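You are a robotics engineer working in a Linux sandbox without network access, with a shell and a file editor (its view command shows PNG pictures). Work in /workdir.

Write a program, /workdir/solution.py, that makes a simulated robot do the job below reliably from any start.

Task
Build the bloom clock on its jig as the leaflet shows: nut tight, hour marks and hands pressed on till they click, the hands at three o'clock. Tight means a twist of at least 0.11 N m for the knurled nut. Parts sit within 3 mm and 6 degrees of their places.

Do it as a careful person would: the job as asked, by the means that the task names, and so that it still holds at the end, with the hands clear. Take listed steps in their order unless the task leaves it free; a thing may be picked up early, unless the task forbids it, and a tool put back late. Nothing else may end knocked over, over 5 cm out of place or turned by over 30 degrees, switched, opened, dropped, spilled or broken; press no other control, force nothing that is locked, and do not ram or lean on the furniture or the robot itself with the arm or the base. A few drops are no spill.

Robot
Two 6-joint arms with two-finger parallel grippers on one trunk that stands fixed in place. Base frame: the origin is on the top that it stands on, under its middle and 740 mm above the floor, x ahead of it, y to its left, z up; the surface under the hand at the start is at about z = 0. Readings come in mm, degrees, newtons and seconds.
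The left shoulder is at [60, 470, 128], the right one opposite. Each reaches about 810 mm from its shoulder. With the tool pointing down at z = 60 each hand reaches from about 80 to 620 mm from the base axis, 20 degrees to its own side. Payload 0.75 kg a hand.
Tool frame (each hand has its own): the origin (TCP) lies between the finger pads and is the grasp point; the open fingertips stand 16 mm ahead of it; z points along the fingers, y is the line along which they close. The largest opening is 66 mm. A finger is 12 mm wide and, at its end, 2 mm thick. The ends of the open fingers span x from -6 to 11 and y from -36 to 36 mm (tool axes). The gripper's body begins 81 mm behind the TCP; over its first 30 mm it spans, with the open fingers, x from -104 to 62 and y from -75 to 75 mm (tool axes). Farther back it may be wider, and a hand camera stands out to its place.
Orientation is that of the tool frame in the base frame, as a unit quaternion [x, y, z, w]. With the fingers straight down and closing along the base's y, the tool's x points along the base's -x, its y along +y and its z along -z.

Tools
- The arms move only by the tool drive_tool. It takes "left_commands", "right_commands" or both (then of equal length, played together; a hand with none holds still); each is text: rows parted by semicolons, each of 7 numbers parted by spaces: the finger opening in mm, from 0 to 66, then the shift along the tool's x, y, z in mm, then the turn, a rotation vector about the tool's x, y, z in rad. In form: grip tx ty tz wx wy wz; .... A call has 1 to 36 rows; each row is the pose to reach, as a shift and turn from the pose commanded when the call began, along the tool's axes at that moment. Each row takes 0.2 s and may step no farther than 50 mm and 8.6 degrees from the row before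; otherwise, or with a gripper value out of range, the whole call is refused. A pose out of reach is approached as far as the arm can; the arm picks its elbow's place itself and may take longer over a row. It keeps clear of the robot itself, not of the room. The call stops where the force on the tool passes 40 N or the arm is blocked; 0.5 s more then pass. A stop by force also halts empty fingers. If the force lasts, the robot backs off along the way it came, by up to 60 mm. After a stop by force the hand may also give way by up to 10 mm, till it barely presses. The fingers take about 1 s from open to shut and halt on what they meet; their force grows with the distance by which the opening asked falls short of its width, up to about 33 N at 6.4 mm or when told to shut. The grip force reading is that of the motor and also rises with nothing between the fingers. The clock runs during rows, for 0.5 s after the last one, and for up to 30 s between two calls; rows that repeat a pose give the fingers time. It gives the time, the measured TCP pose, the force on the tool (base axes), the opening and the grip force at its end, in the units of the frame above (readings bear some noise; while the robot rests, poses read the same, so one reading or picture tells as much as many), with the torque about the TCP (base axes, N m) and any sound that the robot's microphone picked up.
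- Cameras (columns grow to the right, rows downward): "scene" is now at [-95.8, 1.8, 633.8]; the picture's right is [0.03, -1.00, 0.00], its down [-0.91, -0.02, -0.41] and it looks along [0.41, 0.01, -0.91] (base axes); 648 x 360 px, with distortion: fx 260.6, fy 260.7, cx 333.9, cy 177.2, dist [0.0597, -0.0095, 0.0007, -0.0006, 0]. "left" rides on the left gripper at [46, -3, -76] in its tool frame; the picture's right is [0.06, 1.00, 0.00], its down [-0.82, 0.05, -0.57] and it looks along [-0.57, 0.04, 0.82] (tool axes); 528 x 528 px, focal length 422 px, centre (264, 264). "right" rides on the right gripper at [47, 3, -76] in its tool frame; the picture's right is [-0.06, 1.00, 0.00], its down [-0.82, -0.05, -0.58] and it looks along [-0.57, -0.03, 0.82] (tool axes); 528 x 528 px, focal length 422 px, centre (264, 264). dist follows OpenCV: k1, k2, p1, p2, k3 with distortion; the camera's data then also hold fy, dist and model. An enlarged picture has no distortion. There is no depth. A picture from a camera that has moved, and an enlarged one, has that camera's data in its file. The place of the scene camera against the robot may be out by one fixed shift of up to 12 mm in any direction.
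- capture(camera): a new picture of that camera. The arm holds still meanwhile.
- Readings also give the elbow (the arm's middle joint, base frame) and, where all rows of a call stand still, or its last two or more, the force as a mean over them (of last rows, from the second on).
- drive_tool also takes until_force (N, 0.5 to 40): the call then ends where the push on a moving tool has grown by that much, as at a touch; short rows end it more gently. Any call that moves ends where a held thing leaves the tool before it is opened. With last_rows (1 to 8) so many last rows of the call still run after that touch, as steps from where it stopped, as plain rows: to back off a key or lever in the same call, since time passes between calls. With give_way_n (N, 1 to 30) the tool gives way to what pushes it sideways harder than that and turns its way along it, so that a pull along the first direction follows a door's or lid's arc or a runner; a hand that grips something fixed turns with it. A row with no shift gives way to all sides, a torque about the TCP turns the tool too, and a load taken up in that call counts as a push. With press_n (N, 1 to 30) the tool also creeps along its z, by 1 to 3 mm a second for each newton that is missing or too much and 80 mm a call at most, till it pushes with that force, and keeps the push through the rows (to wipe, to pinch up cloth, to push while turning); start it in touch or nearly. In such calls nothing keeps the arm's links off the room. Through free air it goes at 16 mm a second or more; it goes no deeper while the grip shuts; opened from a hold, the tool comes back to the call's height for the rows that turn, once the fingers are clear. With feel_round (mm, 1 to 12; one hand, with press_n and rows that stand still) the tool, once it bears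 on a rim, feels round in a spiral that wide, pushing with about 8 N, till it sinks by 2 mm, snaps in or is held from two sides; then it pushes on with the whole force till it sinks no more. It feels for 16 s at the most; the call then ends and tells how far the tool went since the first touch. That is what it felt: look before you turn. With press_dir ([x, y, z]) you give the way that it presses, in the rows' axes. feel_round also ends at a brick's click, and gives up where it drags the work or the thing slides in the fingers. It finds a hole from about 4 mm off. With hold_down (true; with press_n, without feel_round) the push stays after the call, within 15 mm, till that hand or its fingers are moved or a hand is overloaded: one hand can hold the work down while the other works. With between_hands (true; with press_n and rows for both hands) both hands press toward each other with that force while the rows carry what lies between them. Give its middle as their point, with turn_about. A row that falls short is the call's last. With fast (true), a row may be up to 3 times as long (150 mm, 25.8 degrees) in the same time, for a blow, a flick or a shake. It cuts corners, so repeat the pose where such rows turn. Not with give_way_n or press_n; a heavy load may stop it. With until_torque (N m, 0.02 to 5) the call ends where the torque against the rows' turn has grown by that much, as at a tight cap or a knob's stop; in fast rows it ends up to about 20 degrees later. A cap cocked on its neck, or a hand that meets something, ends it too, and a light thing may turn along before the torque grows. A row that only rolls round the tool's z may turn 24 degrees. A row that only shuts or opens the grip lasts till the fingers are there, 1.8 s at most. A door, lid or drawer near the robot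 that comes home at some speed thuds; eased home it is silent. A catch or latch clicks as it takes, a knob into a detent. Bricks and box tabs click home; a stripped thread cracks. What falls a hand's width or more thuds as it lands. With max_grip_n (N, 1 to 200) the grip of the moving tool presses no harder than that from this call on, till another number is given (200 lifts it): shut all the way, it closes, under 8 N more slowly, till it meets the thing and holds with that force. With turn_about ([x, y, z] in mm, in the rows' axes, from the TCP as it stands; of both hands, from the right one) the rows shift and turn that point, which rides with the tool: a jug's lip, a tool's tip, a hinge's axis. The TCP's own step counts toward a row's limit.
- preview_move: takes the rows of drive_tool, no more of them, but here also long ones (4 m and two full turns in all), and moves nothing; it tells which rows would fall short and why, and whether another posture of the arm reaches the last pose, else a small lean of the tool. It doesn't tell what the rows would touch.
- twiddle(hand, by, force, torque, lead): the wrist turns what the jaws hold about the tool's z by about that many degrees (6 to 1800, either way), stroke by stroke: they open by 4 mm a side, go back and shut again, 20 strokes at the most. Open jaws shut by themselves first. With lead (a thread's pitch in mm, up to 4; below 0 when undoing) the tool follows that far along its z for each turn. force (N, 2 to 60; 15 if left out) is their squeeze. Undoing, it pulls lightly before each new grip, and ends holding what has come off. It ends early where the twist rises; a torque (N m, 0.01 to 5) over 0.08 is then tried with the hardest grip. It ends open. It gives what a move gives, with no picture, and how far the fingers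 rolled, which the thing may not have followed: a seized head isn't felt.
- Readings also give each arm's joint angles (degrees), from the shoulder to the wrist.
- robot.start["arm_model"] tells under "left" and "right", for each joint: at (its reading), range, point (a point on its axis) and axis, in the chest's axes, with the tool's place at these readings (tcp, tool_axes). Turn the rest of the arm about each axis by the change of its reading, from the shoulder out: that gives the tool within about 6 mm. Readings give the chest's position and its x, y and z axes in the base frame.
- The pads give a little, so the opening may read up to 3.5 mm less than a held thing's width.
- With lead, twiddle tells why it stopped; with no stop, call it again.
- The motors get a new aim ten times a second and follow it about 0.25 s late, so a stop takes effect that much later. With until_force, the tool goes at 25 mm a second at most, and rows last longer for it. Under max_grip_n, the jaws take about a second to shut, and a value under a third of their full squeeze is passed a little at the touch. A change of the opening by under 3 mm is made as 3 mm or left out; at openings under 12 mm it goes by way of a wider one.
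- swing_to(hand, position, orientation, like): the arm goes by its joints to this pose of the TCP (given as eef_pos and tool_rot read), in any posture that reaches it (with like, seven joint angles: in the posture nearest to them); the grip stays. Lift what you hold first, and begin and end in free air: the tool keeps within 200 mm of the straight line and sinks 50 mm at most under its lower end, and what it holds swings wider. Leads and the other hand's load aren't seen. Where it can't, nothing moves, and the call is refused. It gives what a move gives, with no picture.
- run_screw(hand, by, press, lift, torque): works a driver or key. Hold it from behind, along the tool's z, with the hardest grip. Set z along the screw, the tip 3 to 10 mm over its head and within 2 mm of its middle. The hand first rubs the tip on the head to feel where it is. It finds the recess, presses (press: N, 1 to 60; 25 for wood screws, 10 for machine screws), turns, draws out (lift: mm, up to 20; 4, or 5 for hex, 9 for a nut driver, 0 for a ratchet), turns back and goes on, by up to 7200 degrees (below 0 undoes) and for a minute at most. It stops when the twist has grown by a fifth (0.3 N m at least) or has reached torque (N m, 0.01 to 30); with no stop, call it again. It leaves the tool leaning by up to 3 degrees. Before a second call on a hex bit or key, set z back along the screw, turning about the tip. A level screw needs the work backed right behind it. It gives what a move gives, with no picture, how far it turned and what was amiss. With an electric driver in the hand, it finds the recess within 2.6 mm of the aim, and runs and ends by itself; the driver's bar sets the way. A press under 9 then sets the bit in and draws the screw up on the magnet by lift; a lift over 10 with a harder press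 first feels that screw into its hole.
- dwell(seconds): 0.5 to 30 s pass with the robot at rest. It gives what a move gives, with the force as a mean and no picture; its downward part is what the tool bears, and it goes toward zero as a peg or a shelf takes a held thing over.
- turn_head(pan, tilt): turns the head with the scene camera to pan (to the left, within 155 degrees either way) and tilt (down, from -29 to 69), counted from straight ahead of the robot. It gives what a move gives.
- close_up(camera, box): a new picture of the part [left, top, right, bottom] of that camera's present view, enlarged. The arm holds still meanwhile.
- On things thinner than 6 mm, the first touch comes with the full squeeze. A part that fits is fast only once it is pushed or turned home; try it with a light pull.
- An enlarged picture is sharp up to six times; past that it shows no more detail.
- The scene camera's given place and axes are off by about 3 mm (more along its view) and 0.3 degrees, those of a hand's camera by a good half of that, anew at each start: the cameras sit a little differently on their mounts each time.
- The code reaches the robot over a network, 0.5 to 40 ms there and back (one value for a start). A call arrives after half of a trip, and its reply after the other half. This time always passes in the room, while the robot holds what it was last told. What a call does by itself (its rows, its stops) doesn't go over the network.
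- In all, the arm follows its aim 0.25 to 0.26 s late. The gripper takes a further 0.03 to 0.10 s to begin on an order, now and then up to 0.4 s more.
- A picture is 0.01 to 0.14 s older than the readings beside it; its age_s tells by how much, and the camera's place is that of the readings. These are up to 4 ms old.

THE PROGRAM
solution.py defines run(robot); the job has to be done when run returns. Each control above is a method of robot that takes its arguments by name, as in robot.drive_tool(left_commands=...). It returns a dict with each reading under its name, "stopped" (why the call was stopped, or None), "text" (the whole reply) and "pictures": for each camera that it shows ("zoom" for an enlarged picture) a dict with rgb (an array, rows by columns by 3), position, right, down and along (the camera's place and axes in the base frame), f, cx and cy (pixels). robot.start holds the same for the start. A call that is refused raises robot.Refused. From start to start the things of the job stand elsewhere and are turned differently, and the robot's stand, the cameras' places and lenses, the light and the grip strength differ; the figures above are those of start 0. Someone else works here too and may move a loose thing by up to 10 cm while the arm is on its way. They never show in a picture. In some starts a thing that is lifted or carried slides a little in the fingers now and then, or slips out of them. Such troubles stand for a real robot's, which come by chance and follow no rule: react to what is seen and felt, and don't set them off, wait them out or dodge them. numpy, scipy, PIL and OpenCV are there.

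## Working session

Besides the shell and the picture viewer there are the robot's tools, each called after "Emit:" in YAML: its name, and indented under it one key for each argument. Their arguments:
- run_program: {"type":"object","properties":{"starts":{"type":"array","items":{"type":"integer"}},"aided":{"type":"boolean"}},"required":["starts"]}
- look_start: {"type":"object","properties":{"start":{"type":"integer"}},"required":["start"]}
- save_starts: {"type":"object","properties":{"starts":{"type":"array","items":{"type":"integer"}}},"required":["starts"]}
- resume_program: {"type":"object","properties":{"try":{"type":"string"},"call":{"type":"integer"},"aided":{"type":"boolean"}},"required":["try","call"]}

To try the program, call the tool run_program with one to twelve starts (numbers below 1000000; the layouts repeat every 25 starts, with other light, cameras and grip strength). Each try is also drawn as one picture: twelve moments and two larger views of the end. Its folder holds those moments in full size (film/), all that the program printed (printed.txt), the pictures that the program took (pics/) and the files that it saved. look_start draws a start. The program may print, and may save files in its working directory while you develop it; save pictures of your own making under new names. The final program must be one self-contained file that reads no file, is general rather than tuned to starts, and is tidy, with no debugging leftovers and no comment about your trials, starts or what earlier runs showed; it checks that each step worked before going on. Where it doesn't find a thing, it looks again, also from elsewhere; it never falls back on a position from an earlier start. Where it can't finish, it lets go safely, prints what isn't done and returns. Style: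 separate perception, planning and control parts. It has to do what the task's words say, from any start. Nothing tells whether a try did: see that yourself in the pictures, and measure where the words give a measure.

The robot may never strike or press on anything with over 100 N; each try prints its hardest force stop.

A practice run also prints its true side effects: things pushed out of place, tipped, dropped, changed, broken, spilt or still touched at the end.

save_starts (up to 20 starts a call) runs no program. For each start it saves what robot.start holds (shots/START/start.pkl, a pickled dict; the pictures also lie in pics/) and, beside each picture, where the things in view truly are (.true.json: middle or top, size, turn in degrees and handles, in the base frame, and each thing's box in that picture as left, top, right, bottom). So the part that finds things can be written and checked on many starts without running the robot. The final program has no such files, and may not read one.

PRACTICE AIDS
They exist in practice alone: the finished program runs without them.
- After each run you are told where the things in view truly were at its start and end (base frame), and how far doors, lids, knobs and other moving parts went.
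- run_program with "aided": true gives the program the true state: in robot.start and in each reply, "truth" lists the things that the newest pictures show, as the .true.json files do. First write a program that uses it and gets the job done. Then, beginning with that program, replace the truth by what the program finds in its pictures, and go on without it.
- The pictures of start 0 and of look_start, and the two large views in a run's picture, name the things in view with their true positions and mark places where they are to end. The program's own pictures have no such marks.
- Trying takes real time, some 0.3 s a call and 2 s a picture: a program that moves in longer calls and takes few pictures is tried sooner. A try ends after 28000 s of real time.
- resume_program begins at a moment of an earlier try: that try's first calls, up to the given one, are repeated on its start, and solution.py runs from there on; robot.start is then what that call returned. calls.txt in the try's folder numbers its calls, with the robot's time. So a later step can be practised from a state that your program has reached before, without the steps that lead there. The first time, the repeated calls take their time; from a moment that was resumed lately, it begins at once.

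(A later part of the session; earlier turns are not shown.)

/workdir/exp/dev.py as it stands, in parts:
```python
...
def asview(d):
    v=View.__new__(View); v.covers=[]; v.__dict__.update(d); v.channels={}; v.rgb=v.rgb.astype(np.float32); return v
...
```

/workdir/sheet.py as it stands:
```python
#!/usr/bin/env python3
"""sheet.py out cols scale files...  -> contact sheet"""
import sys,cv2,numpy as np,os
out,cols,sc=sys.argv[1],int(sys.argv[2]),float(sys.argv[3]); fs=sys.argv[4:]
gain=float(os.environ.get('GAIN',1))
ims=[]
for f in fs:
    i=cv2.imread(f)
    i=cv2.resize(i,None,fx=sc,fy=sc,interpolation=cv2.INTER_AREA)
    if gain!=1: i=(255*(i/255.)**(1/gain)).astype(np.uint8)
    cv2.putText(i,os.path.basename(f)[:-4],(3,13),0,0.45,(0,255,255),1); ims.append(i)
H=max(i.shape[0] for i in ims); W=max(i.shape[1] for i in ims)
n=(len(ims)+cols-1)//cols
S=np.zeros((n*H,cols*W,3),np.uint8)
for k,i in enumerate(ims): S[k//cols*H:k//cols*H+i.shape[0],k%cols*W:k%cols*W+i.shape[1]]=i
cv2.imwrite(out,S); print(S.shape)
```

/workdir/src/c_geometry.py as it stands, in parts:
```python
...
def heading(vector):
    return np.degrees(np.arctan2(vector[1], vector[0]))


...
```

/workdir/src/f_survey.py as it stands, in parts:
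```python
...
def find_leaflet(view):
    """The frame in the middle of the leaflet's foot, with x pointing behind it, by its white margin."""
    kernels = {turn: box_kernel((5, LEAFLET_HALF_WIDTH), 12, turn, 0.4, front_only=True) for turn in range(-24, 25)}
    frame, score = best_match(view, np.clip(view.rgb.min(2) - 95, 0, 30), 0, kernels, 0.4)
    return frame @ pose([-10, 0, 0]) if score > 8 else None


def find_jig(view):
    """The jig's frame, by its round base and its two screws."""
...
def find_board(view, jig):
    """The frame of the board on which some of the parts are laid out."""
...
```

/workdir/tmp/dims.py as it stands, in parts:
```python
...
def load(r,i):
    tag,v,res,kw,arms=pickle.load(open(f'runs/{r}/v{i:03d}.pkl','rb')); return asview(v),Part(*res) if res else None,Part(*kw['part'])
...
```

```bash
cd /workdir && cat src/q_hand.py src/r_pair.py src/s_job.py
```

```text
# ======================================================================================
# Control: taking and placing parts with one hand
# ======================================================================================

class Hand:
    """Picks parts up and sets them down, measuring them with its own camera on the way."""

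    def __init__(self, rig, side):
        self.rig, self.side, self.arm, self.bench = rig, side, rig.arms[side], rig.bench
        self.held = None

    def go_to(self, tool):
        self.rig.travel(self.arm, posture(self.arm.base, tool), self.held)

    def close_view(self, point, radius):
        view = self.rig.cameras.close(self.side, point, radius)
        if self.held is not None:
            view.covers += [apply(self.arm.tool @ self.held.frame, body) for body in bodies_of(self.held.kind)]
        return view

    def view_of(self, part, spare):
        corners = apply(part.frame, np.concatenate(bodies_of(part.kind)))
        middle = (corners.min(0) + corners.max(0)) / 2
        return self.rig.cameras.close(self.side, middle, np.linalg.norm(corners - middle, axis=1).max() + spare)

    def examine(self, part):
        """Looks at a loose part from near by, and notes how it lies; None if it isn't there."""
        sights, found = [], None
        self.arm.grip = 50.0
        while found is None and len(sights) < 2:
            solids = self.bench.solids()
            self.rig.travel(self.arm, plan_look(solids, self.arm.base, middle_of(part), 185, self.arm.grip, sights))
            sights.append(self.arm.tool[:3, :3] @ SIGHT)
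            view = self.view_of(part, 12)
            found = measure_part(view, ways_to_lie(part), 16 if part.kind == "movement" else 10)
            trace("examine", view, found, part=part)
        found = found and levelled(found)
        self.bench.replace(part, found)
        return found

    def pick(self, part, grasp):
        """Takes a part that has been examined, and lifts it clear."""
        arm, grip = self.arm, GRIPS[part.kind]
        arm.grip = grasp.opening
        self.go_to(backed(part.frame @ grasp.tool, HOVER))
        view = self.view_of(part, 6)
        seen = measure_part(view, [part], 4, 0.0 if abs(part.frame[2, 2]) > 0.97 else 2.0)
        trace("hover", view, seen, part=part)
        if seen is None:
            self.bench.replace(part, None)
            raise Trouble(f"the {part.kind} is no longer where it was")
        tool = seen.frame @ grasp.tool
        arm.slide(backed(tool, 3))
        arm.settle(FINGERTIPS, apply(tool, FINGERTIPS), 0.45, tool[:3, 2], 0.7)
        self.bench.replace(part, None)
        self.held = Part(part.kind, inverse(arm.tool) @ seen.frame)
        arm.set_grip(0, grip.squeeze)
        trace("gripped", None, None, opening=arm.opening, off=apply(inverse(tool) @ arm.tool, FINGERTIPS) - FINGERTIPS)
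        arm.slide(shifted(arm.tool, HOVER * UP))
        self.measure_held()

    def measure_held(self):
        """Finds out how the part lies between the fingers."""
        kind, tool = self.held.kind, self.arm.tool
        if not -4.5 < self.arm.opening - GRIPS[kind].width < 2:
            raise Trouble(f"the {kind} is not between the fingers")
        part = Part(kind, tool @ self.held.frame)
        view = self.view_of(part, 6)
        seen = measure_part(view, [part], 5, 3.0, held=True)
        trace("held", view, seen, part=part)
        if seen is None:
            raise Trouble(f"the {kind} has slipped")
        self.held = Part(kind, inverse(tool) @ seen.frame)

    def hover(self, seats):
        """Carries the part to over the best of some seats, and tells which that is."""
        _, seat = plan_seating(self.bench.solids(), self.arm.base, self.held, seats, 2.5)
        if seat is None:
            raise Trouble(f"the {self.held.kind} can't be brought to its place as it is held")
        self.go_to(hover_over(seat @ inverse(self.held.frame), GATES[self.held.kind][0][0] + 14))
        self.measure_held()
        return seat

    def height_over(self, seat):
        return apply(self.arm.tool, self.held.frame[:3, 3])[2] - seat[2, 3]

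    def lower(self, seat):
        """Threads the part into or onto what takes it, and lets it down as far as it goes without force."""
        arm, (kind, frame) = self.arm, self.held
        for height, within in GATES[kind]:
            arm.slide(shifted(seat @ inverse(frame), (height + 3) * UP))
            arm.settle(frame[:3, 3], seat[:3, 3] + height * UP, within)
        for _ in range(2):
            arm.sink(self.height_over(seat) - LOOSE_HEIGHT[kind] + 1.5)
            trace("sunk", None, None, off=apply(arm.tool, frame[:3, 3]) - seat[:3, 3])
            if self.height_over(seat) < LOOSE_HEIGHT[kind] + 1.5:
                return
        arm.slide(shifted(arm.tool, (GATES[kind][0][0] + 8 - self.height_over(seat)) * UP))
        raise Trouble(f"the {kind} does not go into its place")

    def press(self, seat):
        """Presses the part home, no harder than it takes; tells whether it clicked."""
        clicks = self.arm.clicks
        for force in (10, 15, 20, 25, 29):
            self.arm.push(self.held.frame[:3, 3], force, max(self.height_over(seat), 0) + 1)
            trace("pushed", None, None, off=apply(self.arm.tool, self.held.frame[:3, 3]) - seat[:3, 3])
            if self.arm.clicks > clicks:
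                return True
        return False

    def regrip_nut(self, nut):
        """Takes hold of a nut on its thread, with the wrist wound back; gives the nut as it is seen."""
        self.arm.roll_to(-150)
        view = self.view_of(nut, 6)
        seen = measure_part(view, [nut], 4, 1.0, held=True)
        trace("nut", view, seen, part=nut)
        if seen is None:
            raise Trouble("the nut is not to be seen on its thread")
        self.arm.settle(FINGERTIP_Z * UP, seen.frame[:3, 3] + 3.5 * UP, 0.5, UP, 0.8)
        self.arm.set_grip(0)
        return seen

    def screw_down(self, nut, seat):
        """Runs a nut that is in the fingers down its thread, stroke by stroke, and tightens it."""
        arm, tight = self.arm, False
        for _ in range(14):
            begun = arm.joints[5]
            arm.drive([arm.bearing_down(1.5)])
            try:
                arm.roll_to(150, until_torque=0.07)
            except Stopped:
                height = nut.frame[2, 3] - seat[2, 3] - (arm.joints[5] - begun) / 360
                trace("met", None, None, h=height)
                if height < 1.2:
                    arm.drive([arm.bearing_down(1.0)])
                    tight = arm.twist(NUT_TWIST) > 0.85 * NUT_TWIST
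                else:
                    arm.roll_to(max(arm.aim[5] - 120, -165))
            nut = Part("nut", shifted(nut.frame, (begun - arm.joints[5]) / 360 * UP))
            arm.relax()
            arm.set_grip(GRIPS["nut"].width + RELEASE)
            if tight:
                break
            nut = self.regrip_nut(nut)
        arm.slide(backed(arm.tool, HOVER))
        if not tight:
            raise Trouble("the nut does not come tight")

    def let_go(self):
        """Opens the fingers and draws back; gives the part as it was left."""
        part, self.held = Part(self.held.kind, self.arm.tool @ self.held.frame), None
        self.arm.relax()
        self.arm.set_grip(GRIPS[part.kind].width + RELEASE)
        self.arm.slide(backed(self.arm.tool, HOVER))
        return part


# ======================================================================================
# Control: carrying the face with both hands
# ======================================================================================

class Pair:
    """Carries the face level between the open fingers of both hands, which press lightly on its rim."""

    SQUEEZE = 7.0

    def __init__(self, rig):
        self.rig, self.bench, self.arms = rig, rig.bench, rig.arms
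        self.frame = self.face = self.bearings = None
        self.bite = self.gap = self.squeeze = 0.0

    def move(self, frame, gap=0.0, squeeze=SQUEEZE, stride=10.0):
        """Takes the frame that the hands stand round to a new pose, changing their gap and their squeeze on the way."""
        step = inverse(self.frame) @ frame
        shares = gentle_shares(max(np.linalg.norm(step[:3, 3]) / stride, np.linalg.norm(turn_vector(step[:3, :3])) / 2.5,
                                   abs(gap - self.gap) / 3, abs(squeeze - self.squeeze) / 2))
        aims = {}
        for side, arm in self.arms.items():
            postures, biases = [], []
            for share in (0, *shares):
                between = blend(self.frame, frame, share)
                postures.append(joints_for(arm.base, between @ tool_at_rim(self.bearings[side], self.bite, self.gap + share * (gap - self.gap))))
                if postures[-1] is None:
                    raise Trouble("a pose is out of reach")
                inward = -between[:3, :3] @ rot_z(self.bearings[side])[:, 0]
                biases.append(arm.bias_for(postures[-1], rim_point(self.bite), inward * (self.squeeze + share * (squeeze - self.squeeze))))
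            aims[arm] = list(arm.aims_through(postures[1:], postures[0]) + np.array(biases[1:] + biases[-1:] * 2))
        self.frame, self.gap, self.squeeze = frame, gap, squeeze
        drive_together(aims)

    def look(self):
        """Notes the face's pose as the scene camera sees it, if it is about where it is thought to be."""
        guess = self.face
        view = self.rig.cameras.close("scene", guess[:3, 3], 110)
        face = fit_face(view, search_face(view, guess, 8, face_variants(view, guess, np.arange(-4.5, 5, 1.5), (-4, 0, 4))), 5)
        trace("face", view, face, off=None if face is None else face[:3, 3] - guess[:3, 3], turn=None if face is None else turn_vector(face[:3, :3] @ guess[:3, :3].T), z=None if face is None else face[2, 3])
        if face is None:
            raise Trouble("the face is not where it should be")
        self.face = face

    def take(self, seat):
        """Closes both hands on the face's rim."""
        self.face = self.bench.face
        self.frame = pose(self.face[:3, 3], rot_z(heading(self.face[:3, 0])))
        self.bite, self.gap, self.squeeze = np.clip(self.frame[2, 3] - FACE_THICKNESS - 3, 0, 10), RIM_GAP, 0.0
        self.bearings = plan_rim_hold(self.bench.solids(face=False), {side: arm.base for side, arm in self.arms.items()}, self.frame, seat, self.bite)
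        ground, self.frame = self.frame, shifted(self.frame, 40 * UP)
        for side, arm in self.arms.items():
            arm.grip = RIM_OPENING
            self.rig.travel(arm, posture(arm.base, self.frame @ tool_at_rim(self.bearings[side], self.bite, RIM_GAP)))
        self.look()
        if flat_distance(self.face[:3, 3], ground[:3, 3]) > 3:
            raise Trouble("the face has been moved")
        self.move(ground, RIM_GAP, 0)
        self.move(ground, 0, 0)
        self.move(ground)
        self.face = ground

    def carry(self, goal, stride=10.0):
        self.move(goal @ inverse(self.face) @ self.frame, stride=stride)
        self.face = goal

    def bring_to(self, goal, within, stride=10.0):
        """Moves the face till it is seen at a pose."""
        for _ in range(6):
            self.carry(goal, stride)
            self.look()
            if flat_distance(self.face[:3, 3], goal[:3, 3]) < within and np.linalg.norm(turn_vector(self.face[:3, :3] @ goal[:3, :3].T)) < 1 + within / 2:
                return

    def let_go(self):
        self.move(self.frame, 0, 0)
        self.move(self.frame, RIM_GAP, 0)
        self.move(shifted(self.frame, 40 * UP), RIM_GAP, 0)


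# ======================================================================================
# The job
# ======================================================================================

class Job:
    """The steps of the leaflet. Each can be begun anew after a mishap."""

    def __init__(self, robot):
        self.rig = Rig(robot)
        self.bench, self.cameras = self.rig.bench, self.rig.cameras
        self.hand, self.pair = Hand(self.rig, "right"), Pair(self.rig)
        self.movement = None
        self.free_hours = list(range(12))

    def steps(self):
        marks = [(f"{size} {number + 1}", partial(self.fit_mark, size))
                 for size in ("large mark", "small mark") for number in range(HOUR_SIZE.count(size))]
        return [("finding the kit", self.set_up), ("movement", self.fit_movement), ("washer", self.fit_washer),
                ("face", self.fit_face), ("nut", self.fit_nut), ("measuring the face", self.measure_face), *marks,
                ("hour hand", partial(self.fit_hand, "hour hand", 3)), ("minute hand", partial(self.fit_hand, "minute hand", 12))]

    def set_up(self):
        rig, bench, arm = self.rig, self.bench, self.hand.arm
        rig.set_up()
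        rig.travel(arm, plan_look(bench.solids(), arm.base, apply(bench.jig, 52 * UP), 200, arm.grip))
        view = self.hand.close_view(apply(bench.jig, 30 * UP), 110)
        jig, share = fit_outline([view], jig_outline, bench.jig, (2, 2, 0.5, 0, 0, 1), (3, 1.5, 0.8, 0.4))
        trace("jig", view, jig, d=jig[:3, 3] - bench.jig[:3, 3], share=share)
        if share < 0.5:
            raise Trouble("the jig is not where it was seen")
        bench.jig = jig

    def candidates(self, kind):
        """The loose parts of a kind, each looked at closely; what only seemed to be of another size comes last."""
        family = [part for part in self.bench.loose if part.kind.split()[-1] == kind.split()[-1]]
        for part in sorted(family, key=lambda part: part.kind != kind):
            if not any(part is other for other in self.bench.examined):
                part = self.hand.examine(part)
            if part is not None and part.kind == kind:
                yield part

    def bring(self, kind, seats):
        """Gets a part into the hand and over one of some seats, and tells which."""
        hand = self.hand
        if hand.held is None:
            self.rig.survey()
            for part in self.candidates(kind):
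                _, grasp = plan_grasp(self.bench.solids([part]), hand.arm.base, part, seats)
                if grasp is not None:
                    hand.pick(part, grasp)
                    break
            else:
                raise Trouble(f"no {kind} can be taken")
        return hand.hover(seats)

    def bring_to_shaft(self, kind, turn):
        """Lets a part down over the movement's shaft; gives its seat."""
        seat = self.bring(kind, [(0, pose(apply(self.movement, SEAT_HEIGHT[kind] * UP), turn))])
        self.movement = locate_shaft(self.hand.close_view(apply(self.movement, 38 * UP), 20), self.movement)
        seat = pose(apply(self.movement, SEAT_HEIGHT[kind] * UP), seat[:3, :3])
        self.hand.lower(seat)
        return seat

    def leave(self, seat):
        """Lets go of the part, and makes sure that it stays in its seat."""
        part = Part(self.hand.let_go().kind, seat)
        view = self.hand.view_of(part, 6)
        seen = measure_part(view, [part], 3)
        trace("left", view, seen, part=part)
        self.bench.fitted.append(part)
        return seen or part

    def fit_movement(self):
        seat = self.bring("movement", [(0, pose([*self.bench.jig[:2, 3], NEST_FLOOR], self.bench.jig[:3, :3]))])
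        self.hand.lower(seat)
        self.movement = self.leave(seat).frame

    def fit_washer(self):
        self.leave(self.bring_to_shaft("washer", np.eye(3)))

    def fit_face(self):
        pair, seat = self.pair, pose([*self.movement[:2, 3], FACE_HEIGHT], self.bench.jig[:3, :3])
        pair.take(seat)
        pair.carry(shifted(pair.face, (FACE_HEIGHT + 60 - pair.face[2, 3]) * UP))
        pair.bring_to(shifted(seat, 60 * UP), 5, 20)
        pair.bring_to(shifted(seat, 32 * UP), 0.8)
        pair.bring_to(shifted(seat, 17.5 * UP), 0.5, 4)
        pair.carry(shifted(seat, -1.5 * UP), 3)
        pair.let_go()
        pair.look()
        self.bench.face = pose([*pair.face[:2, 3], FACE_HEIGHT], rot_z(heading(pair.face[:3, 0])))

    def fit_nut(self):
        hand = self.hand
        seat = self.bring_to_shaft("nut", np.eye(3))
        nut, hand.held = Part("nut", hand.arm.tool @ hand.held.frame), None
        hand.screw_down(nut, seat)
        self.bench.fitted.append(Part("nut", seat))

    def measure_face(self):
        """Measures the face anew now that it is fixed, and the arm against it."""
        rig = self.rig
        for arm in rig.arms.values():
            rig.park(arm)
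        view = self.cameras.close("scene", self.bench.face[:3, 3], 110)
        face = fit_face(view, self.bench.face)
        if face is None:
            raise Trouble("the face is not to be seen on the jig")
        rig.calibration.add_face(face, FACE_HEIGHT)
        rig.add_sighting("scene", view.stated, inverse(view.frame) @ face)
        rig.calibrate(self.hand.arm, 5)
        trace("face", None, None, p=self.bench.face[:3, 3], yaw=heading(self.bench.face[:3, 0]), m=self.movement[:3, 3])

    def press_home(self, seat):
        if not self.hand.press(seat):
            raise Trouble(f"the {self.hand.held.kind} does not click")
        self.leave(seat)

    def fit_mark(self, size):
        face = self.bench.face
        holes = {hour: face @ pose(HOUR_HOLES[hour] - MARK_PIN * UP) for hour in self.free_hours if HOUR_SIZE[hour] == size}
        seat = self.bring(size, [(0, hole) for hole in holes.values()])
        hour = min(holes, key=lambda hour: flat_distance(holes[hour][:3, 3], seat[:3, 3]))
        hole = locate_hole(self.hand.close_view(apply(face, HOUR_HOLES[hour]), 14), face, hour)
        trace("hole", None, None, hour=hour, d=hole - apply(face, HOUR_HOLES[hour]), pitch=angle_between(self.hand.held.frame[:3, 2], -UP))
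        seat = pose(hole - MARK_PIN * UP, seat[:3, :3])
        self.hand.lower(seat)
        self.press_home(seat)
        self.free_hours.remove(hour)

    def fit_hand(self, kind, hour):
        self.press_home(self.bring_to_shaft(kind, rot_z(heading(self.bench.face[:3, 0]) - 30 * hour)))
```

```bash
cd /workdir && cat exp/trace.py exp/main.py exp/dev.py build.sh tr.sh sub.py tmp/show.py; ls exp tmp | head -100
```

```text
import pickle,time,os,glob
np.set_printoptions(precision=2, suppress=True, linewidth=200)
_T=[]; _R=[None]
def small(v):
    d=dict(v.__dict__); d['rgb']=np.clip(d['rgb'],0,255).astype(np.uint8); d['channels']={}; return d
def now():
    return max(a.reply['time'] for a in _R[0].arms.values()) if _R[0] else 0
def trace(tag,view,result,**kw):
    n=len(_T); _T.append(tag); txt=f'{n:3d} t={now():.0f} {tag}'
    kw={k:(tuple(v) if isinstance(v,Part) else v) for k,v in kw.items()}
    if isinstance(result,Part):
        txt+=f' {result.kind} {result.frame[:3,3]} tilt {angle_between(result.frame[:3,2],UP):.1f} {measure_part.log}'
        if 'part' in kw: d=inverse(kw['part'][1])@result.frame; txt+=f' d={result.frame[:3,3]-kw["part"][1][:3,3]} {turn_vector(d[:3,:3])}'
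    elif view is not None and 'part' in kw: txt+=f' NONE {kw["part"][0]} {kw["part"][1][:3,3]} {measure_part.log}'
    txt+=''.join(f' {k}={np.round(np.array(v,float),2) if not isinstance(v,str) else v}' for k,v in kw.items() if k!='part' and np.size(v)<13)
    open('trace.txt','a').write(txt.replace('np.float64','')+'\n')
    if view is not None:
        pickle.dump((tag,small(view),tuple(result) if isinstance(result,Part) else result,kw,{s:(a.tool,a.opening) for s,a in _R[0].arms.items()}),open(f'v{n:03d}.pkl','wb'))
_drive=drive_together
def drive_together(aims,**o):
    try: _drive(aims,**o)
    finally:
        for self,rows in aims.items():
            r=self.reply; extra=[l for l in r['text'].split('\n') if not l.startswith(('left','right','time','chest','head'))]
            P_,A_=joint_axes(self.stated_base,self.read); F_=np.array(r[self.side+'_wrist_force']); tau=-((np.cross(self.stated[:3,3]-P_,F_)/1000+r[self.side+'_ft_torque'])*A_).sum(1)
            open('tau.txt','a').write(' '.join(f'{x:.3f}' for x in (r['time'],self.side=='right',*tau,*(self.aim-self.aim_for(self.joints)),*self.joints))+'\n')
            open('drive.txt','a').write(f"{r['time']:.1f} {self.side[0]} n={len(rows)} {self.tool[:3,3]} q={self.joints.round(1)} F={np.array(r[self.side+'_wrist_force'])} op={self.opening} gf={r[self.side+'_grasp_force']} {r['stopped'] or ''} {extra or ''}\n")
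_settle=Arm.settle
def _slog(self,point,target,within,*a,**k):
    t=self.reply['time']; ok=_settle(self,point,target,within,*a,**k); trace('settle',None,None,ok=ok,secs=self.reply['time']-t,miss=target-apply(self.tool,point)); return ok
Arm.settle=_slog
class _Proxy:
    def __init__(s,robot): s._r=robot; s.start=robot.start; s.Refused=robot.Refused; s.calls=0; s.last_time=0; s.timed_call=0
    def __getattr__(s,name):
        f=getattr(s._r,name)
        def call(*a,**k):
            s.calls+=1; r=f(*a,**k)
            if 'time' in r: s.last_time=r['time']; s.timed_call=s.calls
            return r
        return call
def _plain(x):
    if isinstance(x,tuple) and hasattr(x,'_fields'): return ('@'+type(x).__name__,[_plain(v) for v in x],id(x))
    if isinstance(x,list): return [_plain(v) for v in x]
    if isinstance(x,dict): return {k:_plain(v) for k,v in x.items()}
    return x
def _fancy(x,memo):
    if isinstance(x,tuple) and x and isinstance(x[0],str) and x[0][:1]=='@':
        if x[2] not in memo: memo[x[2]]=globals()[x[0][1:]](*[_fancy(v,memo) for v in x[1]])
        return memo[x[2]]
    if isinstance(x,list): return [_fancy(v,memo) for v in x]
    if isinstance(x,dict): return {k:_fancy(v,memo) for k,v in x.items()}
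    return x
def _holders(rig): return dict(cal=rig.calibration,bench=rig.bench,cams=rig.cameras,rig=rig,**rig.arms,**getattr(rig,'extra',{}))
def checkpoint(name):
    rig=_R[0]; rob=rig.robot; ok=(np.ndarray,list,dict,tuple,float,int,str,bool,type(None))
    r=rob.dwell(seconds=0.5)
    state={k:{n:_plain(v) for n,v in o.__dict__.items() if isinstance(v,ok) and n not in('arms','extra')} for k,o in _holders(rig).items()}
    run=os.path.basename(os.getcwd())
    pickle.dump(dict(name=name,start=dict(rob.start),calls=rob.calls,time=r['time'],n=len(_T),state=state),open(f'/workdir/ckpt/{run}_{rob.calls}_{r["time"]:.1f}.pkl','wb'))
    open('trace.txt','a').write(f'== checkpoint {name} call {rob.calls} t={r["time"]:.1f}\n')
def begin(robot,make=None):
    rob=_Proxy(robot); t=robot.start['time']; ck=None
    if t>1:
        s=os.getcwd().split('_')[-1]; s=[p for p in os.path.basename(os.getcwd()).split('_') if p.startswith('start')][0]
        fs=sorted(glob.glob(f'/workdir/ckpt/*_{s}_*.pkl'),key=lambda f:abs(float(f[:-4].split('_')[-1])-t))
        ck=pickle.load(open(fs[0],'rb')); rob.start=ck['start']; rob.calls=ck['calls']; _T.extend([0]*ck['n']); print('resumed',fs[0],t)
    rig=(make or Rig)(rob); _R[0]=rig
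    if ck:
        memo={}
        for k,o in _holders(rig).items(): o.__dict__.update(_fancy(ck['state'].get(k,{}),memo))
        for a in rig.arms.values(): a.take(robot.start)
    return rig,ck and ck['name']

def run(robot):
    import traceback
    try: job(robot)
    except Exception: open('trace.txt','a').write(traceback.format_exc()); print('EXC')
def make(robot):
    J=Job(robot); J.rig.extra=dict(hand=J.hand,pair=J.pair,job=J); return J.rig
def job(robot):
    rig,stage=begin(robot,make); J=rig.extra['job']; steps=J.steps(); names=[n for n,_ in steps]
    if J.movement is None and rig.bench.fitted: J.movement=rig.bench.fitted[0].frame
    at=0 if stage is None else names.index(stage)+1
    for name,step in steps[at:]:
        if name in SKIP: continue
        for k in range(3):
            try: step(); break
            except Trouble as t: trace('TROUBLE',None,None,why=str(t))
        else: return
        checkpoint(name)
    for arm in rig.arms.values(): rig.park(arm)
SKIP=[]
import glob,json,pickle,os,sys,time
for _f in sorted(glob.glob('/workdir/src/*.py')): exec(compile(open(_f).read(),_f,'exec'))
np.set_printoptions(precision=2, suppress=True, linewidth=200)
def loadpic(f):
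    c=json.load(open(f[:-4]+'.json')); c={k:(np.array(v) if isinstance(v,list) else v) for k,v in c.items()}
    c['rgb']=cv2.imread(f)[:,:,::-1].copy(); return c
def gam(i,g=1.5): return (255*(np.clip(i,0,255)/255.)**(1/g)).astype(np.uint8)
def sheet(ims,cols,out='/workdir/tmp/a.png'):
    H=max(i.shape[0] for i in ims); W=max(i.shape[1] for i in ims); n=(len(ims)+cols-1)//cols
    S=np.zeros((n*H,cols*W,3),np.uint8)
    for k,i in enumerate(ims): S[k//cols*H:k//cols*H+i.shape[0],k%cols*W:k%cols*W+i.shape[1]]=i if i.ndim==3 else i[...,None]
    cv2.imwrite(out,S[:,:,::-1])
def dots(im,px,col=(0,255,0),r=1):
    for p in np.reshape(px,(-1,2)):
        if np.all(np.abs(p)<5000): cv2.circle(im,tuple(int(v) for v in np.round((p-.5)*16)),int(r*16),col,-1,cv2.LINE_AA,4)
def lastrun(start): return sorted(glob.glob(f'/workdir/runs/*_start{start}'))[-1]
def asview(d):
    v=View.__new__(View); v.covers=[]; v.__dict__.update(d); v.channels={}; v.rgb=v.rgb.astype(np.float32); return v
def fit_dims(views,model,x0,reaches,prior=None,show=None):
    """model(x,k,view)->list of (image, frame, edges); edges must keep their count"""
    x=np.array(x0,float)
    for reach in reaches:
        obs=[]
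        for k,v in enumerate(views):
            for j,(im,fr,e) in enumerate(model(x,k,v)):
                f,n,h=measure_edges(v,im,fr,e,reach); obs.append((k,j,f,n/v.scale(apply(fr,e[0,0])),h>8))
        def res(x):
            M={k:model(x,k,v) for k,v in enumerate(views)}
            r=np.concatenate([((views[k].project(apply(M[k][j][1],M[k][j][2][:,0]))-f)*n).sum(1)[ok] for k,j,f,n,ok in obs])/(reach/8)
            return np.r_[r,(x-x0)/(prior if prior is not None else 100)]
        r=least_squares(res,x,loss='cauchy',max_nfev=15); x=r.x
    if show is not None:
        ims=[]
        for k,v in enumerate(views):
            im=gam(v.rgb,1.3).copy()
            for _,fr,e in model(x,k,v): dots(im,v.project(apply(fr,e[:,0])),(0,0,255),1)
            ims.append(im)
        show.extend(ims)
    return x,np.median(np.abs(r.fun))*reach/8
def seg(a,b,n=10):
    a,b=np.array(a,float),np.array(b,float); t=(np.arange(n)+1.)/(n+1)
    return np.stack([a+t[:,None]*(b-a),np.tile(unit(b-a),(n,1))],1)
def drawn(v,part,outline=None,g=1.3):
    im=gam(v.rgb,g).copy()
    if part is not None:
        fr=part.frame if outline is None else part
        for _,e in (outline or outline_of(part.kind))(v,fr):
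            if len(e): dots(im,edges_in_sight(v,fr,e)[1],(0,0,255),2)
    return im
def measure_edges(v,im,fr,e,reach):
    pts=apply(fr,e[:,0]); px=v.project(pts); al=unit(v.project(pts+.01*e[:,1]@fr[:3,:3].T)-px); n=al[:,::-1]*[-1,1]
    f,h=sharpest_steps(v,im,px,n,max(reach*v.scale(pts.mean(0)),3)); return f,n,np.where(v.shows(px,3)&~v.hidden(pts),h,-1)
#!/bin/bash
# build.sh [extra.py]: src/*.py (+ an experiment) -> solution.py
cd /workdir; cat src/*.py $@ > solution.py; python3 -m py_compile solution.py
#!/bin/bash
# tr.sh run [from]: the traces of a run
for d in /workdir/runs/$1*; do echo "--- $d"; grep -v '^ *\(File\|~\|\^\)' $d/trace.txt | tail -n ${2:-1000} | cut -c1-190; done
def sub(f,a,b,n=1):
    f=f if '/' in f else 'src/'+f+'.py'
    s=open(f).read(); assert a in s,(f,a); open(f,'w').write(s.replace(a,b) if n==0 else s.replace(a,b,n))
def between(f,a,b,new):
    f=f if '/' in f else 'src/'+f+'.py'
    s=open(f).read(); i=s.index(a); j=s.index(b,i) if b else len(s); open(f,'w').write(s[:i]+new+s[j:])
exec(open('/workdir/exp/dev.py').read())
# show.py cols size run:ids ...
cols,size=int(sys.argv[1]),int(sys.argv[2]); ims=[]
for a in sys.argv[3:]:
    r,ids=a.split(':'); r=glob.glob(f'/workdir/runs/{r.replace("_","_start")}*' if '*' in r else f'/workdir/runs/{r.replace("_","_start")}')[0]
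    fs=sorted(glob.glob(r+'/v*.pkl')) if ids=='all' else [f'{r}/v{int(i):03d}.pkl' for i in ids.split(',')]
    for f in fs:
        tag,v,res,kw,arms=pickle.load(open(f,'rb')); v=asview(v)
        p=Part(*res) if isinstance(res,tuple) else Part(*kw['part']) if 'part' in kw else None
        im=drawn(v,p); im=cv2.resize(im,(size,size*im.shape[0]//im.shape[1]),interpolation=cv2.INTER_AREA); cv2.putText(im,f'{f[-7:-4]} {tag}'+('' if isinstance(res,tuple) else ' ?'),(5,20),0,.6,(255,255,0),2); ims.append(im)
sheet(ims,cols)
exp:
base.py
calib.py
dev.py
e1.py
e10.py
e11.py
e12.py
e13.py
e14.py
e15.py
e2.py
e3.py
e4.py
e5.py
e6.py
e7.py
e8.py
e9.py
fitcal.py
fitcal2.py
fitcal3.py
main.py
rings.py
skip.py
trace.py
vis.py

tmp:
a.png
b.png
bands.pkl
cal0.pkl
cal3.pkl
cal8.pkl
dims.py
ed.py
jig.py
leaf.png
mos0.pkl
mos1.pkl
mos10.pkl
mos11.pkl
mos12.pkl
mos13.pkl
mos15.pkl
mos16.pkl
mos2.pkl
mos3.pkl
mos4.pkl
mos5.pkl
mos6.pkl
mos7.pkl
mos8.pkl
mos9.pkl
parts.png
scenes0.png
scenes1.png
show.py
sv.py
t.py
t2.py
```

View /workdir/start0/pics/000_scene.png

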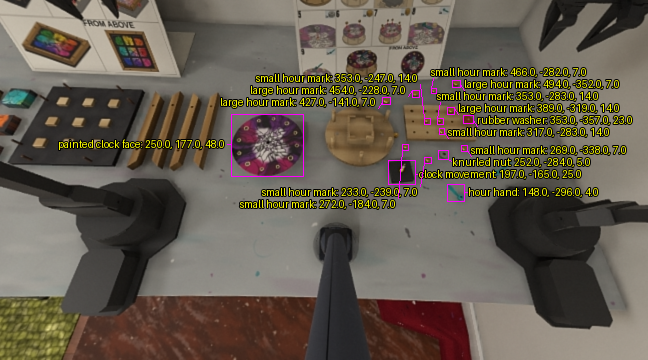

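```bash
cd /workdir && ./tr.sh 035 && ./tr.sh 034 && cat tmp/t.py tmp/t2.py | head -80
```

```text
--- /workdir/runs/035_start0
 75 t=505 face p=[309.54 -56.64  65.  ] yaw=1.52 m=[310.59 -57.9   40.  ]
== checkpoint measuring the face call 341 t=506.2
 76 t=511 examine hour hand [ 135.51 -306.44    0.  ] tilt 0.0 ([(0.91, 'ho', 0), (0.9, 'ho', 0), (0.91, 'ho', 0), (0.9, 'ho', 0)], 1.0) d=[-0.3  -1.23  0.  ] [0.   0.   0.36]
 77 t=515 hover hour hand [ 135.43 -306.5     0.  ] tilt 0.0 ([(0.88, 'ho', 0)], 0.99) d=[-0.08 -0.06  0.  ] [0.   0.   0.59]
 78 t=518 settle ok=1.0 secs=1.1 miss=[-0.11  0.1  -0.1 ]
 79 t=519 gripped opening=12.8 off=[ 0.14 -0.03 -0.1 ]
 80 t=521 held hour hand [ 134.48 -308.19   24.49] tilt 1.4 ([(1.0, 'ho', 1)], 0.99) d=[-0.33  0.43 -1.16] [ 0.91  0.66 -0.37]
 81 t=530 held hour hand [329.92 -57.6  103.93] tilt 4.0 ([(0.75, 'ho', 4)], 0.72) d=[ 1.7  -0.04 -0.67] [ 3.74 -1.56 -1.17]
 82 t=530 shaft movement [309.47 -56.77  40.  ] tilt 0.0 ([(0.75, 'ho', 4)], 0.72) d=[-1.12  1.14  0.  ] [0. 0. 0.] share=0.66
 83 t=534 settle ok=1.0 secs=2.2 miss=[ 0.19  0.24 -3.58]
 84 t=539 settle ok=1.0 secs=3.3 miss=[-0.22 -0.45 -3.49]
 85 t=541 sunk off=[0.29 0.06 4.69]
 86 t=542 sunk off=[ 0.13 -0.57 -1.09]
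 87 t=545 push force=10.0 F=[-3.1 -3.7  3.7] p=[309.58 -57.27  73.39]
 88 t=545 pushed off=[ 0.11 -0.5  -1.61]
 89 t=547 push force=15.0 F=[ -5.8 -10.4   1. ] p=[309.68 -57.15  72.29]
 90 t=547 pushed off=[ 0.21 -0.38 -2.71]
 91 t=551 left hour hand [309.02 -56.94  75.  ] tilt 0.0 ([(0.62, 'ho', 0)], 0.69) d=[-0.45 -0.17  0.  ] [ 0.    0.   -0.43]
== checkpoint hour hand call 385 t=552.1
 92 t=560 examine minute hand [ 206.36 -408.02    0.  ] tilt 0.0 ([(0.95, 'mi', 0), (0.95, 'mi', 0), (0.95, 'mi', 0), (0.95, 'mi', 0)], 1.0) d=[-0.07 -0.    0.  ] [0.   0.   0.33]
 93 t=562 hover minute hand [ 206.37 -408.05    0.  ] tilt 0.0 ([(0.96, 'mi', 0)], 0.99) d=[ 0.01 -0.03  0.  ] [0.   0.   0.39]
 94 t=567 settle ok=1.0 secs=2.2 miss=[ 0.07  0.24 -0.16]
 95 t=568 gripped opening=12.6 off=[ 0.15 -0.2  -0.16]
 96 t=570 held minute hand [ 206.72 -407.75   25.7 ] tilt 1.3 ([(0.98, 'mi', 1)], 0.97) d=[ 0.63 -0.05 -1.88] [-1.3  -0.26  0.03]
 97 t=574 TROUBLE why=an arm was stopped: stopped in row 10 (right hand): the arm was blocked (upper arm on something outside); the commanded pose is now the measured one
 98 t=577 held minute hand [312.84 -39.44 104.39] tilt 0.5 ([(1.0, 'mi', 1)], 0.99) d=[-0.06 -0.12  0.23] [-0.16  0.43 -0.45]
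 99 t=577 shaft movement [309.65 -55.35  40.  ] tilt 0.0 ([(1.0, 'mi', 1)], 0.99) d=[0.19 1.41 0.  ] [0. 0. 0.] share=0.29
100 t=577 TROUBLE why=the movement's shaft is not to be seen
101 t=579 held minute hand [313.83 -39.64 103.68] tilt 1.2 ([(1.0, 'mi', 1)], 0.99) d=[-0.09  0.01  0.03] [ 0.63  1.08 -0.19]
102 t=579 shaft movement [306.8  -52.97  40.  ] tilt 0.0 ([(1.0, 'mi', 1)], 0.99) d=[-2.66  3.8   0.  ] [0. 0. 0.] share=0.26
103 t=579 TROUBLE why=the movement's shaft is not to be seen
--- /workdir/runs/034_start0
 71 t=449 twist q=79.22 tq=[0.22 0.01 0.07]
 72 t=450 twist q=79.78 tq=[ 0.47 -0.33  0.12]
 73 t=451 twist q=80.02 tq=[ 0.53 -0.04  0.23]
nut clock mo[[308.0, -60.0, 65.0], 0.0, 0]; painted [[308.0, -60.0, 62.0], -89.0, 0]; knurled [[308.0, -60.0, 69.0], -5.0, 0]
 74 t=458 final off=[-1.25  1.15  0.2 ] turn=[0.   0.05 0.98]
== checkpoint nut call 329 t=459.6
 75 t=464 examine large mark [ 393.3  -315.72    7.  ] tilt 0.0 ([(0.91, 'la', 0), (0.57, 'la', 49), (0.54, 'la', 44), (0.57, 'la', 47)], 0.91) d=[ 0.36 -0.26  0.  ] [0. 0. 0.]
 76 t=469 hover large mark [ 393.38 -315.48    7.  ] tilt 0.0 ([(0.97, 'la', 0)], 0.94) d=[0.09 0.23 0.  ] [0. 0. 0.]
 77 t=473 settle ok=1.0 secs=2.2 miss=[-0.14  0.22  0.27]
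 78 t=474 gripped opening=17.4 off=[-0.23  0.02  0.15]
 79 t=476 held large mark [ 392.62 -315.22   33.92] tilt 0.5 ([(0.98, 'la', 0)], 1.0) d=[-0.16 -0.01  0.04] [0.26 0.28 0.  ]
 80 t=482 held large mark [315.52  31.49  78.34] tilt 0.5 ([(0.98, 'la', 0)], 0.99) d=[ 0.01 -0.2  -1.71] [-0.49  0.12 -0.  ]
 81 t=482 ring d=[-0.22 -0.26  5.  ] st=[125.82]
 82 t=485 settle ok=1.0 secs=0.0 miss=[ 0.09 -0.11 -2.69]
 83 t=486 sunk h=0.86 off=[-0.67  0.15  0.86]
 84 t=486 held large mark [307.12  16.41  60.74] tilt 0.8 ([(0.89, 'la', 1)], 0.9) d=[ 0.09  0.12 -0.12] [-0.13 -0.09  0.  ]
sunk large ho[[306.0, 14.0, 68.0], 4.0, 1]
 85 t=489 push force=4.0 F=[-3.3 -7.1  2.9] p=[307.21  16.61  60.64]
 86 t=489 pushed h=0.64 c=0.0
 87 t=491 push force=8.0 F=[-4.6 -7.2  3. ] p=[307.31  16.85  60.67]
 88 t=491 pushed h=0.67 c=0.0
 89 t=493 push force=12.0 F=[-5.2 -9.5  1.4] p=[307.27  16.74  59.66]
 90 t=493 pushed h=-0.34 c=0.0
pushed large ho[[306.0, 14.0, 67.0], 4.0, 0]
 91 t=493 held large mark [307.16  16.55  59.9 ] tilt 0.8 ([(0.86, 'la', 1)], 0.93) d=[-0.11 -0.19  0.25] [-0.01 -0.01 -0.  ]
 92 t=498 left large mark [307.09  17.22  59.33] tilt 0.0 ([(0.84, 'la', 0)], 0.9) d=[-0.07  0.25 -0.67] [0. 0. 0.]
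 93 t=506 examine small mark [ 356.67 -244.17    7.  ] tilt 0.0 ([(0.95, 'sm', 0), (0.55, 'sm', 87), (0.53, 'sm', 102), (0.56, 'sm', 52)], 0.91) d=[ 0.25  0.03 -0.  ] [0. 0. 0.]
 94 t=509 hover small mark [ 356.64 -244.19    7.  ] tilt 0.0 ([(0.97, 'sm', 0)], 0.97) d=[-0.03 -0.02  0.  ] [0. 0. 0.]
 95 t=512 settle ok=1.0 secs=1.1 miss=[0.27 0.21 0.08]
 96 t=513 gripped opening=11.4 off=[ 0.35 -0.86  0.01]
 97 t=516 held small mark [ 356.89 -245.23   34.09] tilt 0.5 ([(1.0, 'sm', 0)], 0.98) d=[-0.2  -0.11 -0.04] [-0.08  0.35  0.  ]
 98 t=519 held small mark [387.48 -80.34  79.99] tilt 0.0 ([(1.0, 'sm', 0)], 0.99) d=[ 0.04  0.11 -0.19] [0.19 0.03 0.  ]
 99 t=519 ring d=[ 0.12 -0.17  5.  ] st=[120.64]
100 t=529 settle ok=1.0 secs=7.8 miss=[ 0.01  0.02 -2.22]
101 t=530 sunk h=0.64 off=[-0.4  -1.04  0.64]
102 t=530 held small mark [373.93 -93.39  61.47] tilt 0.5 ([(0.92, 'sm', 0)], 0.78) d=[-0.21 -0.14  0.83] [ 0.2  -0.31  0.  ]
sunk small ho[[372.0, -96.0, 68.0], -89.0, 1]; large ho[[307.0, 14.0, 67.0], 4.0, 0]
103 t=533 push force=4.0 F=[-0.3  0.3  5.1] p=[374.08 -93.    60.47]
104 t=533 pushed h=0.47 c=0.0
105 t=535 push force=8.0 F=[ -9.3 -10.6   1. ] p=[373.94 -92.94  59.46]
106 t=535 pushed h=-0.54 c=0.0
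pushed small ho[[372.0, -96.0, 67.0], -88.0, 1]; large ho[[307.0, 14.0, 67.0], 4.0, 0]
107 t=535 held small mark [374.1  -93.13  60.36] tilt 1.3 ([(0.75, 'sm', 1)], 0.72) d=[ 0.16 -0.19  0.9 ] [-0.63 -0.39 -0.  ]
108 t=539 left small mark [374.12 -93.09  60.61] tilt 0.0 ([(0.9, 'sm', 0)], 0.86) d=[-0.39 -0.89  0.61] [0. 0. 0.]
exec(open('/workdir/exp/dev.py').read())
ims=[]
for r,n in (('035',76),('035',77),('035',92),('035',93)):
    tag,v,res,kw,arms=pickle.load(open(f'runs/{r}_start0/v{n:03d}.pkl','rb')); v=asview(v); f=res[1]; kind=res[0]
    d=unit((v.eye-f[:3,3])*[1,1,0]); fr=pose([0,0,0],rot_z(heading(d)))
    def arc(R,h,a0,a1,n=16):
        a=np.radians(np.linspace(a0,a1,n)); return np.stack([np.c_[R*np.cos(a),R*np.sin(a),0*a+h],np.c_[-np.sin(a),np.cos(a),0*a]],1)
    def model(x,k,v):
        F=shifted(fr,[x[0],x[1],0]); return [(v.rgb,F,arc(x[2],8,100,260)),(v.rgb,F,arc(x[3],8,-60,60)),(v.rgb,F,arc(x[4],8,-60,60)),(v.rgb,F,arc(x[4],8,120,240)),(v.rgb,F,arc(x[5],0,-50,50)),(v.rgb,F,arc(x[6],7.5,85,95,4)),(v.rgb,F,arc(x[6],7.5,265,275,4))]
    x,e=fit_dims([v],model,[*f[:2,3],6.8,6.7,BORE[kind],7,7],(0.7,0.4,.3)); print(n,kind,x,e, f[:2,3])
    c=v.project(f[:3,3]+5*UP).astype(int); s=int(v.scale(f[:3,3])*11); im=gam(v.rgb,1.2)
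    ims.append(cv2.resize(im[c[1]-s:c[1]+s,c[0]-s:c[0]+s],(400,400),interpolation=cv2.INTER_CUBIC))
for n in (80,96,99,91):
    tag,v,res,kw,arms=pickle.load(open(f'runs/035_start0/v{n:03d}.pkl','rb')); v=asview(v); f=res[1]
    c=v.project(f[:3,3]+(5 if n!=99 else 42)*UP).astype(int); s=int(v.scale(f[:3,3])*11); im=drawn(v,Part(*res),g=1.2) if n!=99 else gam(v.rgb,1.2)
    ims.append(cv2.resize(im[c[1]-s:c[1]+s,c[0]-s:c[0]+s],(400,400),interpolation=cv2.INTER_CUBIC))
sheet(ims,4)
exec(open('/workdir/exp/dev.py').read())
L,cal=pickle.load(open('runs/010_start0/log.pkl','rb'))
show=[]
for idx,L0,w in (((15,16,17),47,5),((18,19),66,3.5)):
    V=[asview(L[i][2]) for i in idx]
    B=Bench(); x0=[]
    for v in V:
        v.covers=[]
        m=(tealness(v)>22); th=cv2.distanceTransform(tidied(m,61),cv2.DIST_L2,5); px=np.argwhere(th>.9*th.max())[:,::-1].mean(0)
        hub=v.on_plane(px,4); pts=v.on_plane(np.argwhere(tidied(m,3,3))[:,::-1],1)-hub; tip=pts[np.argmax(np.linalg.norm(pts,axis=1))]
        x0+= [hub[0],hub[1],0,heading(tip)]
    n=len(x0)
    def model(x,k,v):
        fr=pose(x[4*k:4*k+3],rot_z(x[4*k+3])); ln,xw,w,w0,t=x[n:]
        P=np.array([[8,-w0,t],[xw,-w,t],[ln,0,t],[xw,w,t],[8,w0,t]])
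        return [(v.rgb,fr,np.concatenate([seg(p,q,12) for p,q in zip(P,P[1:])])),(v.rgb,fr,circle_edges(2.75 if L0<50 else 1.7,8,24)),(v.rgb,fr,circle_edges(6.7,8,24))]
    x,m=fit_dims(V,model,np.r_[x0,L0,L0*.72,w,2.5,.6],(2.5,1.5,.8,.4),prior=np.r_[[5,5,1,5]*len(V),5,5,5,5,1],show=show)
    print(x,m)
sheet([cv2.resize(i,None,fx=.7,fy=.7) for i in show],5,'tmp/b.png')
```

```bash
cd /workdir && grep -n "blocked\|leant" runs/035_start0/drive.txt | cut -c1-260; grep -B3 -A2 "blocked" runs/035_start0/drive.txt | cut -c1-120; ls shots | tr '\n' ' '; cat > tmp/st.py <<'E'
exec(open('/workdir/exp/dev.py').read())
for s in range(20):
    T={}
    for f in glob.glob(f'shots/{s}/pics/*.true.json')+glob.glob(f'shots/{s}/*.true.json'):
        d=json.load(open(f)); d=d if isinstance(d,list) else d.get('things',d)
        for t in d: T[(t['name'],tuple(t['centre']))]=t
    L=[]
    for (n,c),t in T.items():
        r=np.hypot(c[0]-60,c[1]+470); w=heading([c[0]-60,c[1]+470])
        if r<200 or r>520 and 'face' not in n: L.append(f'{n[:9]} r{r:.0f} w{w:.0f}')
    j=[c for (n,c) in T if 'jig' in n]
    print(s,len(T),j,L)
E
python3 tmp/st.py
```

```text
6:515.1 r n=14 [ 134.61 -304.94   44.75] q=[ 65.6 -20.7 148.3  -0.8  53.  -58.6] F=[ 8.7  9.8 -3.1] op=25.6 gf=0.0  ['the right upper arm leant on something, up to 33 N', 'hardest press of base, trunk or arm so far: 33 N']
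7:517.1 r n=7 [ 133.27 -304.58   21.86] q=[ 66.1 -17.1 151.1  -1.   45.8 -59.2] F=[ 0.9 -2.4 -2.4] op=25.6 gf=0.0  ['the right upper arm leant on something, up to 33 N', 'hardest press of base, trunk or arm so far: 33 N']
10:521.4 r n=8 [ 132.99 -305.64   44.31] q=[ 66.1 -20.8 148.4  -0.9  53.1 -59.1] F=[ 3.4  2.1 -6.8] op=12.8 gf=32.8  ['the right upper arm leant on something, up to 39 N', 'hardest press of base, trunk or arm so far: 39 N']
11:529.5 r n=36 [331.36 -57.3  124.39] q=[56.6 30.2 65.3  0.1 85.3 54.8] F=[ 2.8  1.9 -0.6] op=12.6 gf=33.5  ['the right upper arm leant on something, up to 29 N', 'hardest press of base, trunk or arm so far: 39 N']
0 1 10 11 12 13 14 15 16 17 18 19 2 3 4 5 6 7 8 9 0 16 [] ['hour hand r195 w63']
1 16 [] ['large hou r522 w42', 'small hou r561 w44']
2 16 [] ['clock mov r618 w55', 'small hou r185 w60', 'small hou r152 w39']
3 16 [] ['minute ha r177 w-14', 'oak frame r981 w72', 'oak frame r1029 w73']
4 16 [] ['clock mov r598 w51']
5 16 [] ['small hou r195 w57', 'small hou r534 w47']
6 16 [] ['clock mov r168 w43', 'large hou r549 w36']
7 16 [] ['clock mov r521 w35', 'small hou r146 w17']
8 16 [] []
9 16 [] ['hour hand r191 w37', 'oak frame r966 w75', 'oak frame r1016 w76', 'oak frame r915 w74']
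10 16 [] ['large hou r597 w41', 'large hou r534 w30']
11 16 [] ['hour hand r169 w61']
12 16 [] ['large hou r534 w42', 'hour hand r150 w47']
13 16 [] ['large hou r569 w36', 'minute ha r156 w1', 'oak frame r981 w72', 'oak frame r1029 w73']
14 16 [] ['minute ha r194 w11', 'oak frame r981 w72', 'oak frame r1029 w73', 'oak frame r930 w71', 'oak frame r882 w70']
15 16 [] ['clock mov r164 w48']
16 16 [] ['minute ha r175 w25', 'oak frame r966 w75', 'oak frame r1016 w76']
17 16 [] ['clock mov r612 w53', 'large hou r575 w43', 'hour hand r176 w72', 'minute ha r176 w18']
18 16 [] ['large hou r564 w25']
19 16 [] ['small hou r566 w43']
```

```bash
cd /workdir && cat tmp/sv.py | head -40; python3 - <<'E'
exec(open('/workdir/exp/dev.py').read())
for s in range(20):
    f=f'tmp/mos{s}.pkl'
    if not os.path.exists(f): continue
    d=pickle.load(open(f,'rb')); v=asview(d) if isinstance(d,dict) else asview(d[0])
    j=find_jig(v); l=find_leaflet(v); b=find_board(v,j)
    print(s,j[:2,3],round(heading(j[:3,0]),1),'leaf',l[:2,3],round(heading(l[:3,0])),'board',b[:2,3],round(heading(b[:3,0])))
E
```

```text
exec(open('/workdir/exp/dev.py').read())
ims=[]
for s in sys.argv[1:]:
    o=asview(pickle.load(open(f'tmp/mos{s}.pkl','rb'))); o.rgb*=100/table_colour(o.rgb)
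    _bm=best_match; sc=[]
    def best_match(*a):
        r=_bm(*a); sc.append(round(r[1],2)); return r
    lf=find_leaflet(o); jig=find_jig(o); bd=find_board(o,jig); B=Bench(); B.leaflet,B.jig,B.board=lf,jig,bd; B.face=pose(spot_face(o,[280,100,51],200)); P=find_parts(o,B); best_match=_bm
    f=lambda F:(*F[:2,3].round().astype(int).tolist(),round(float(heading(F[:3,0])),1)) if F is not None else None
    print(s,f(lf),f(jig),f(bd),sc[:5],[sum(p.kind==k for p in P) for k in PIECES],[apply(inverse(bd),p.frame[:3,3]) for p in P if p.kind=='washer' and bd is not None])
    im=gam(o.rgb*1.3,1.2).copy()
    if lf is not None: dots(im,o.project(apply(lf,[[0,y,0] for y in np.linspace(-215,215,30)])),r=3)
    dots(im,o.project(apply(jig,circle(97,12))),r=3)
    if bd is not None: dots(im,o.project(apply(bd,[[a*57,b*92.5,12] for a in(-1,1) for b in(-1,1)])),r=4)
    for p in P:
        px=o.project(apply(p.frame,[0,0,9])); cv2.putText(im,p.kind[:2],tuple(int(v) for v in px+[12,0]),0,1,(255,255,0),2); dots(im,px,(0,0,255),3)
    ims.append(cv2.resize(im,None,fx=.45,fy=.45,interpolation=cv2.INTER_AREA))
sheet(ims,3)
0 [308.19 -59.4 ] 0.2 leaf [505.56 -92.52] 4 board [ 354.7  -282.24] 0
1 [307.54 -64.03] 0.0 leaf [524.42 -62.39] -1 board [ 353.24 -286.98] 0
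2 [311.99 -64.06] 0.2 leaf [ 498.93 -142.92] 1 board [ 359.63 -288.14] 0
3 [354.22 -58.7 ] -0.2 leaf [ 525.24 -103.51] 4 board [ 399.15 -281.89] 0
4 [309.91 -56.55] 0.0 leaf [505.68 -84.11] -3 board [ 405.43 -300.37] -9
5 [314.26 -54.48] -0.2 leaf [505.54  11.96] 11 board [ 359.03 -278.1 ] 0
6 [ 356.57 -108.79] -0.2 leaf [568.15 -79.66] 5 board [ 401.69 -331.81] 0
7 [ 361.74 -118.61] -0.1 leaf [578.15 -92.44] 4 board [ 406.45 -342.7 ] 0
8 [313.9 -67. ] -0.5 leaf [ 492.82 -184.81] 15 board [ 357.4  -290.27] -1
9 [313.3  -62.37] 0.1 leaf [477.77  15.23] 5 board [ 359.18 -285.29] 0
10 [ 371.45 -114.35] 0.2 leaf [592.37  -4.45] 1 board [ 421.23 -345.63] 0
11 [ 357.13 -113.69] -0.0 leaf [ 530.62 -247.8 ] 3 board [ 403.18 -336.49] 0
12 [357.52 -56.19] 0.1 leaf [503.25  12.74] 5 board [ 400.54 -288.15] -1
13 [364.85 -64.17] 0.2 leaf [ 584.04 -115.9 ] 3 board [ 400.55 -331.64] -12
15 [311.85 -65.93] -0.1 leaf [ 510.69 -182.73] -4 board [ 357.23 -289.17] 0
16 [308.15 -63.33] -0.1 leaf [475.35  37.6 ] 9 board [ 358.76 -288.85] -1
```

```bash
cd /workdir && python3 sheet.py tmp/a.png 2 1 shots/0/pics/000_scene.png shots/7/pics/000_scene.png shots/10/pics/000_scene.png shots/13/pics/000_scene.png 2>&1 | tail -1; ls shots/0 shots/0/pics
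```

```text
(720, 1296, 3)
shots/0:
pics
start.pkl

shots/0/pics:
000_left.json
000_left.png
000_left.true.json
000_right.json
000_right.png
000_right.true.json
000_scene.json
000_scene.png
000_scene.true.json
```

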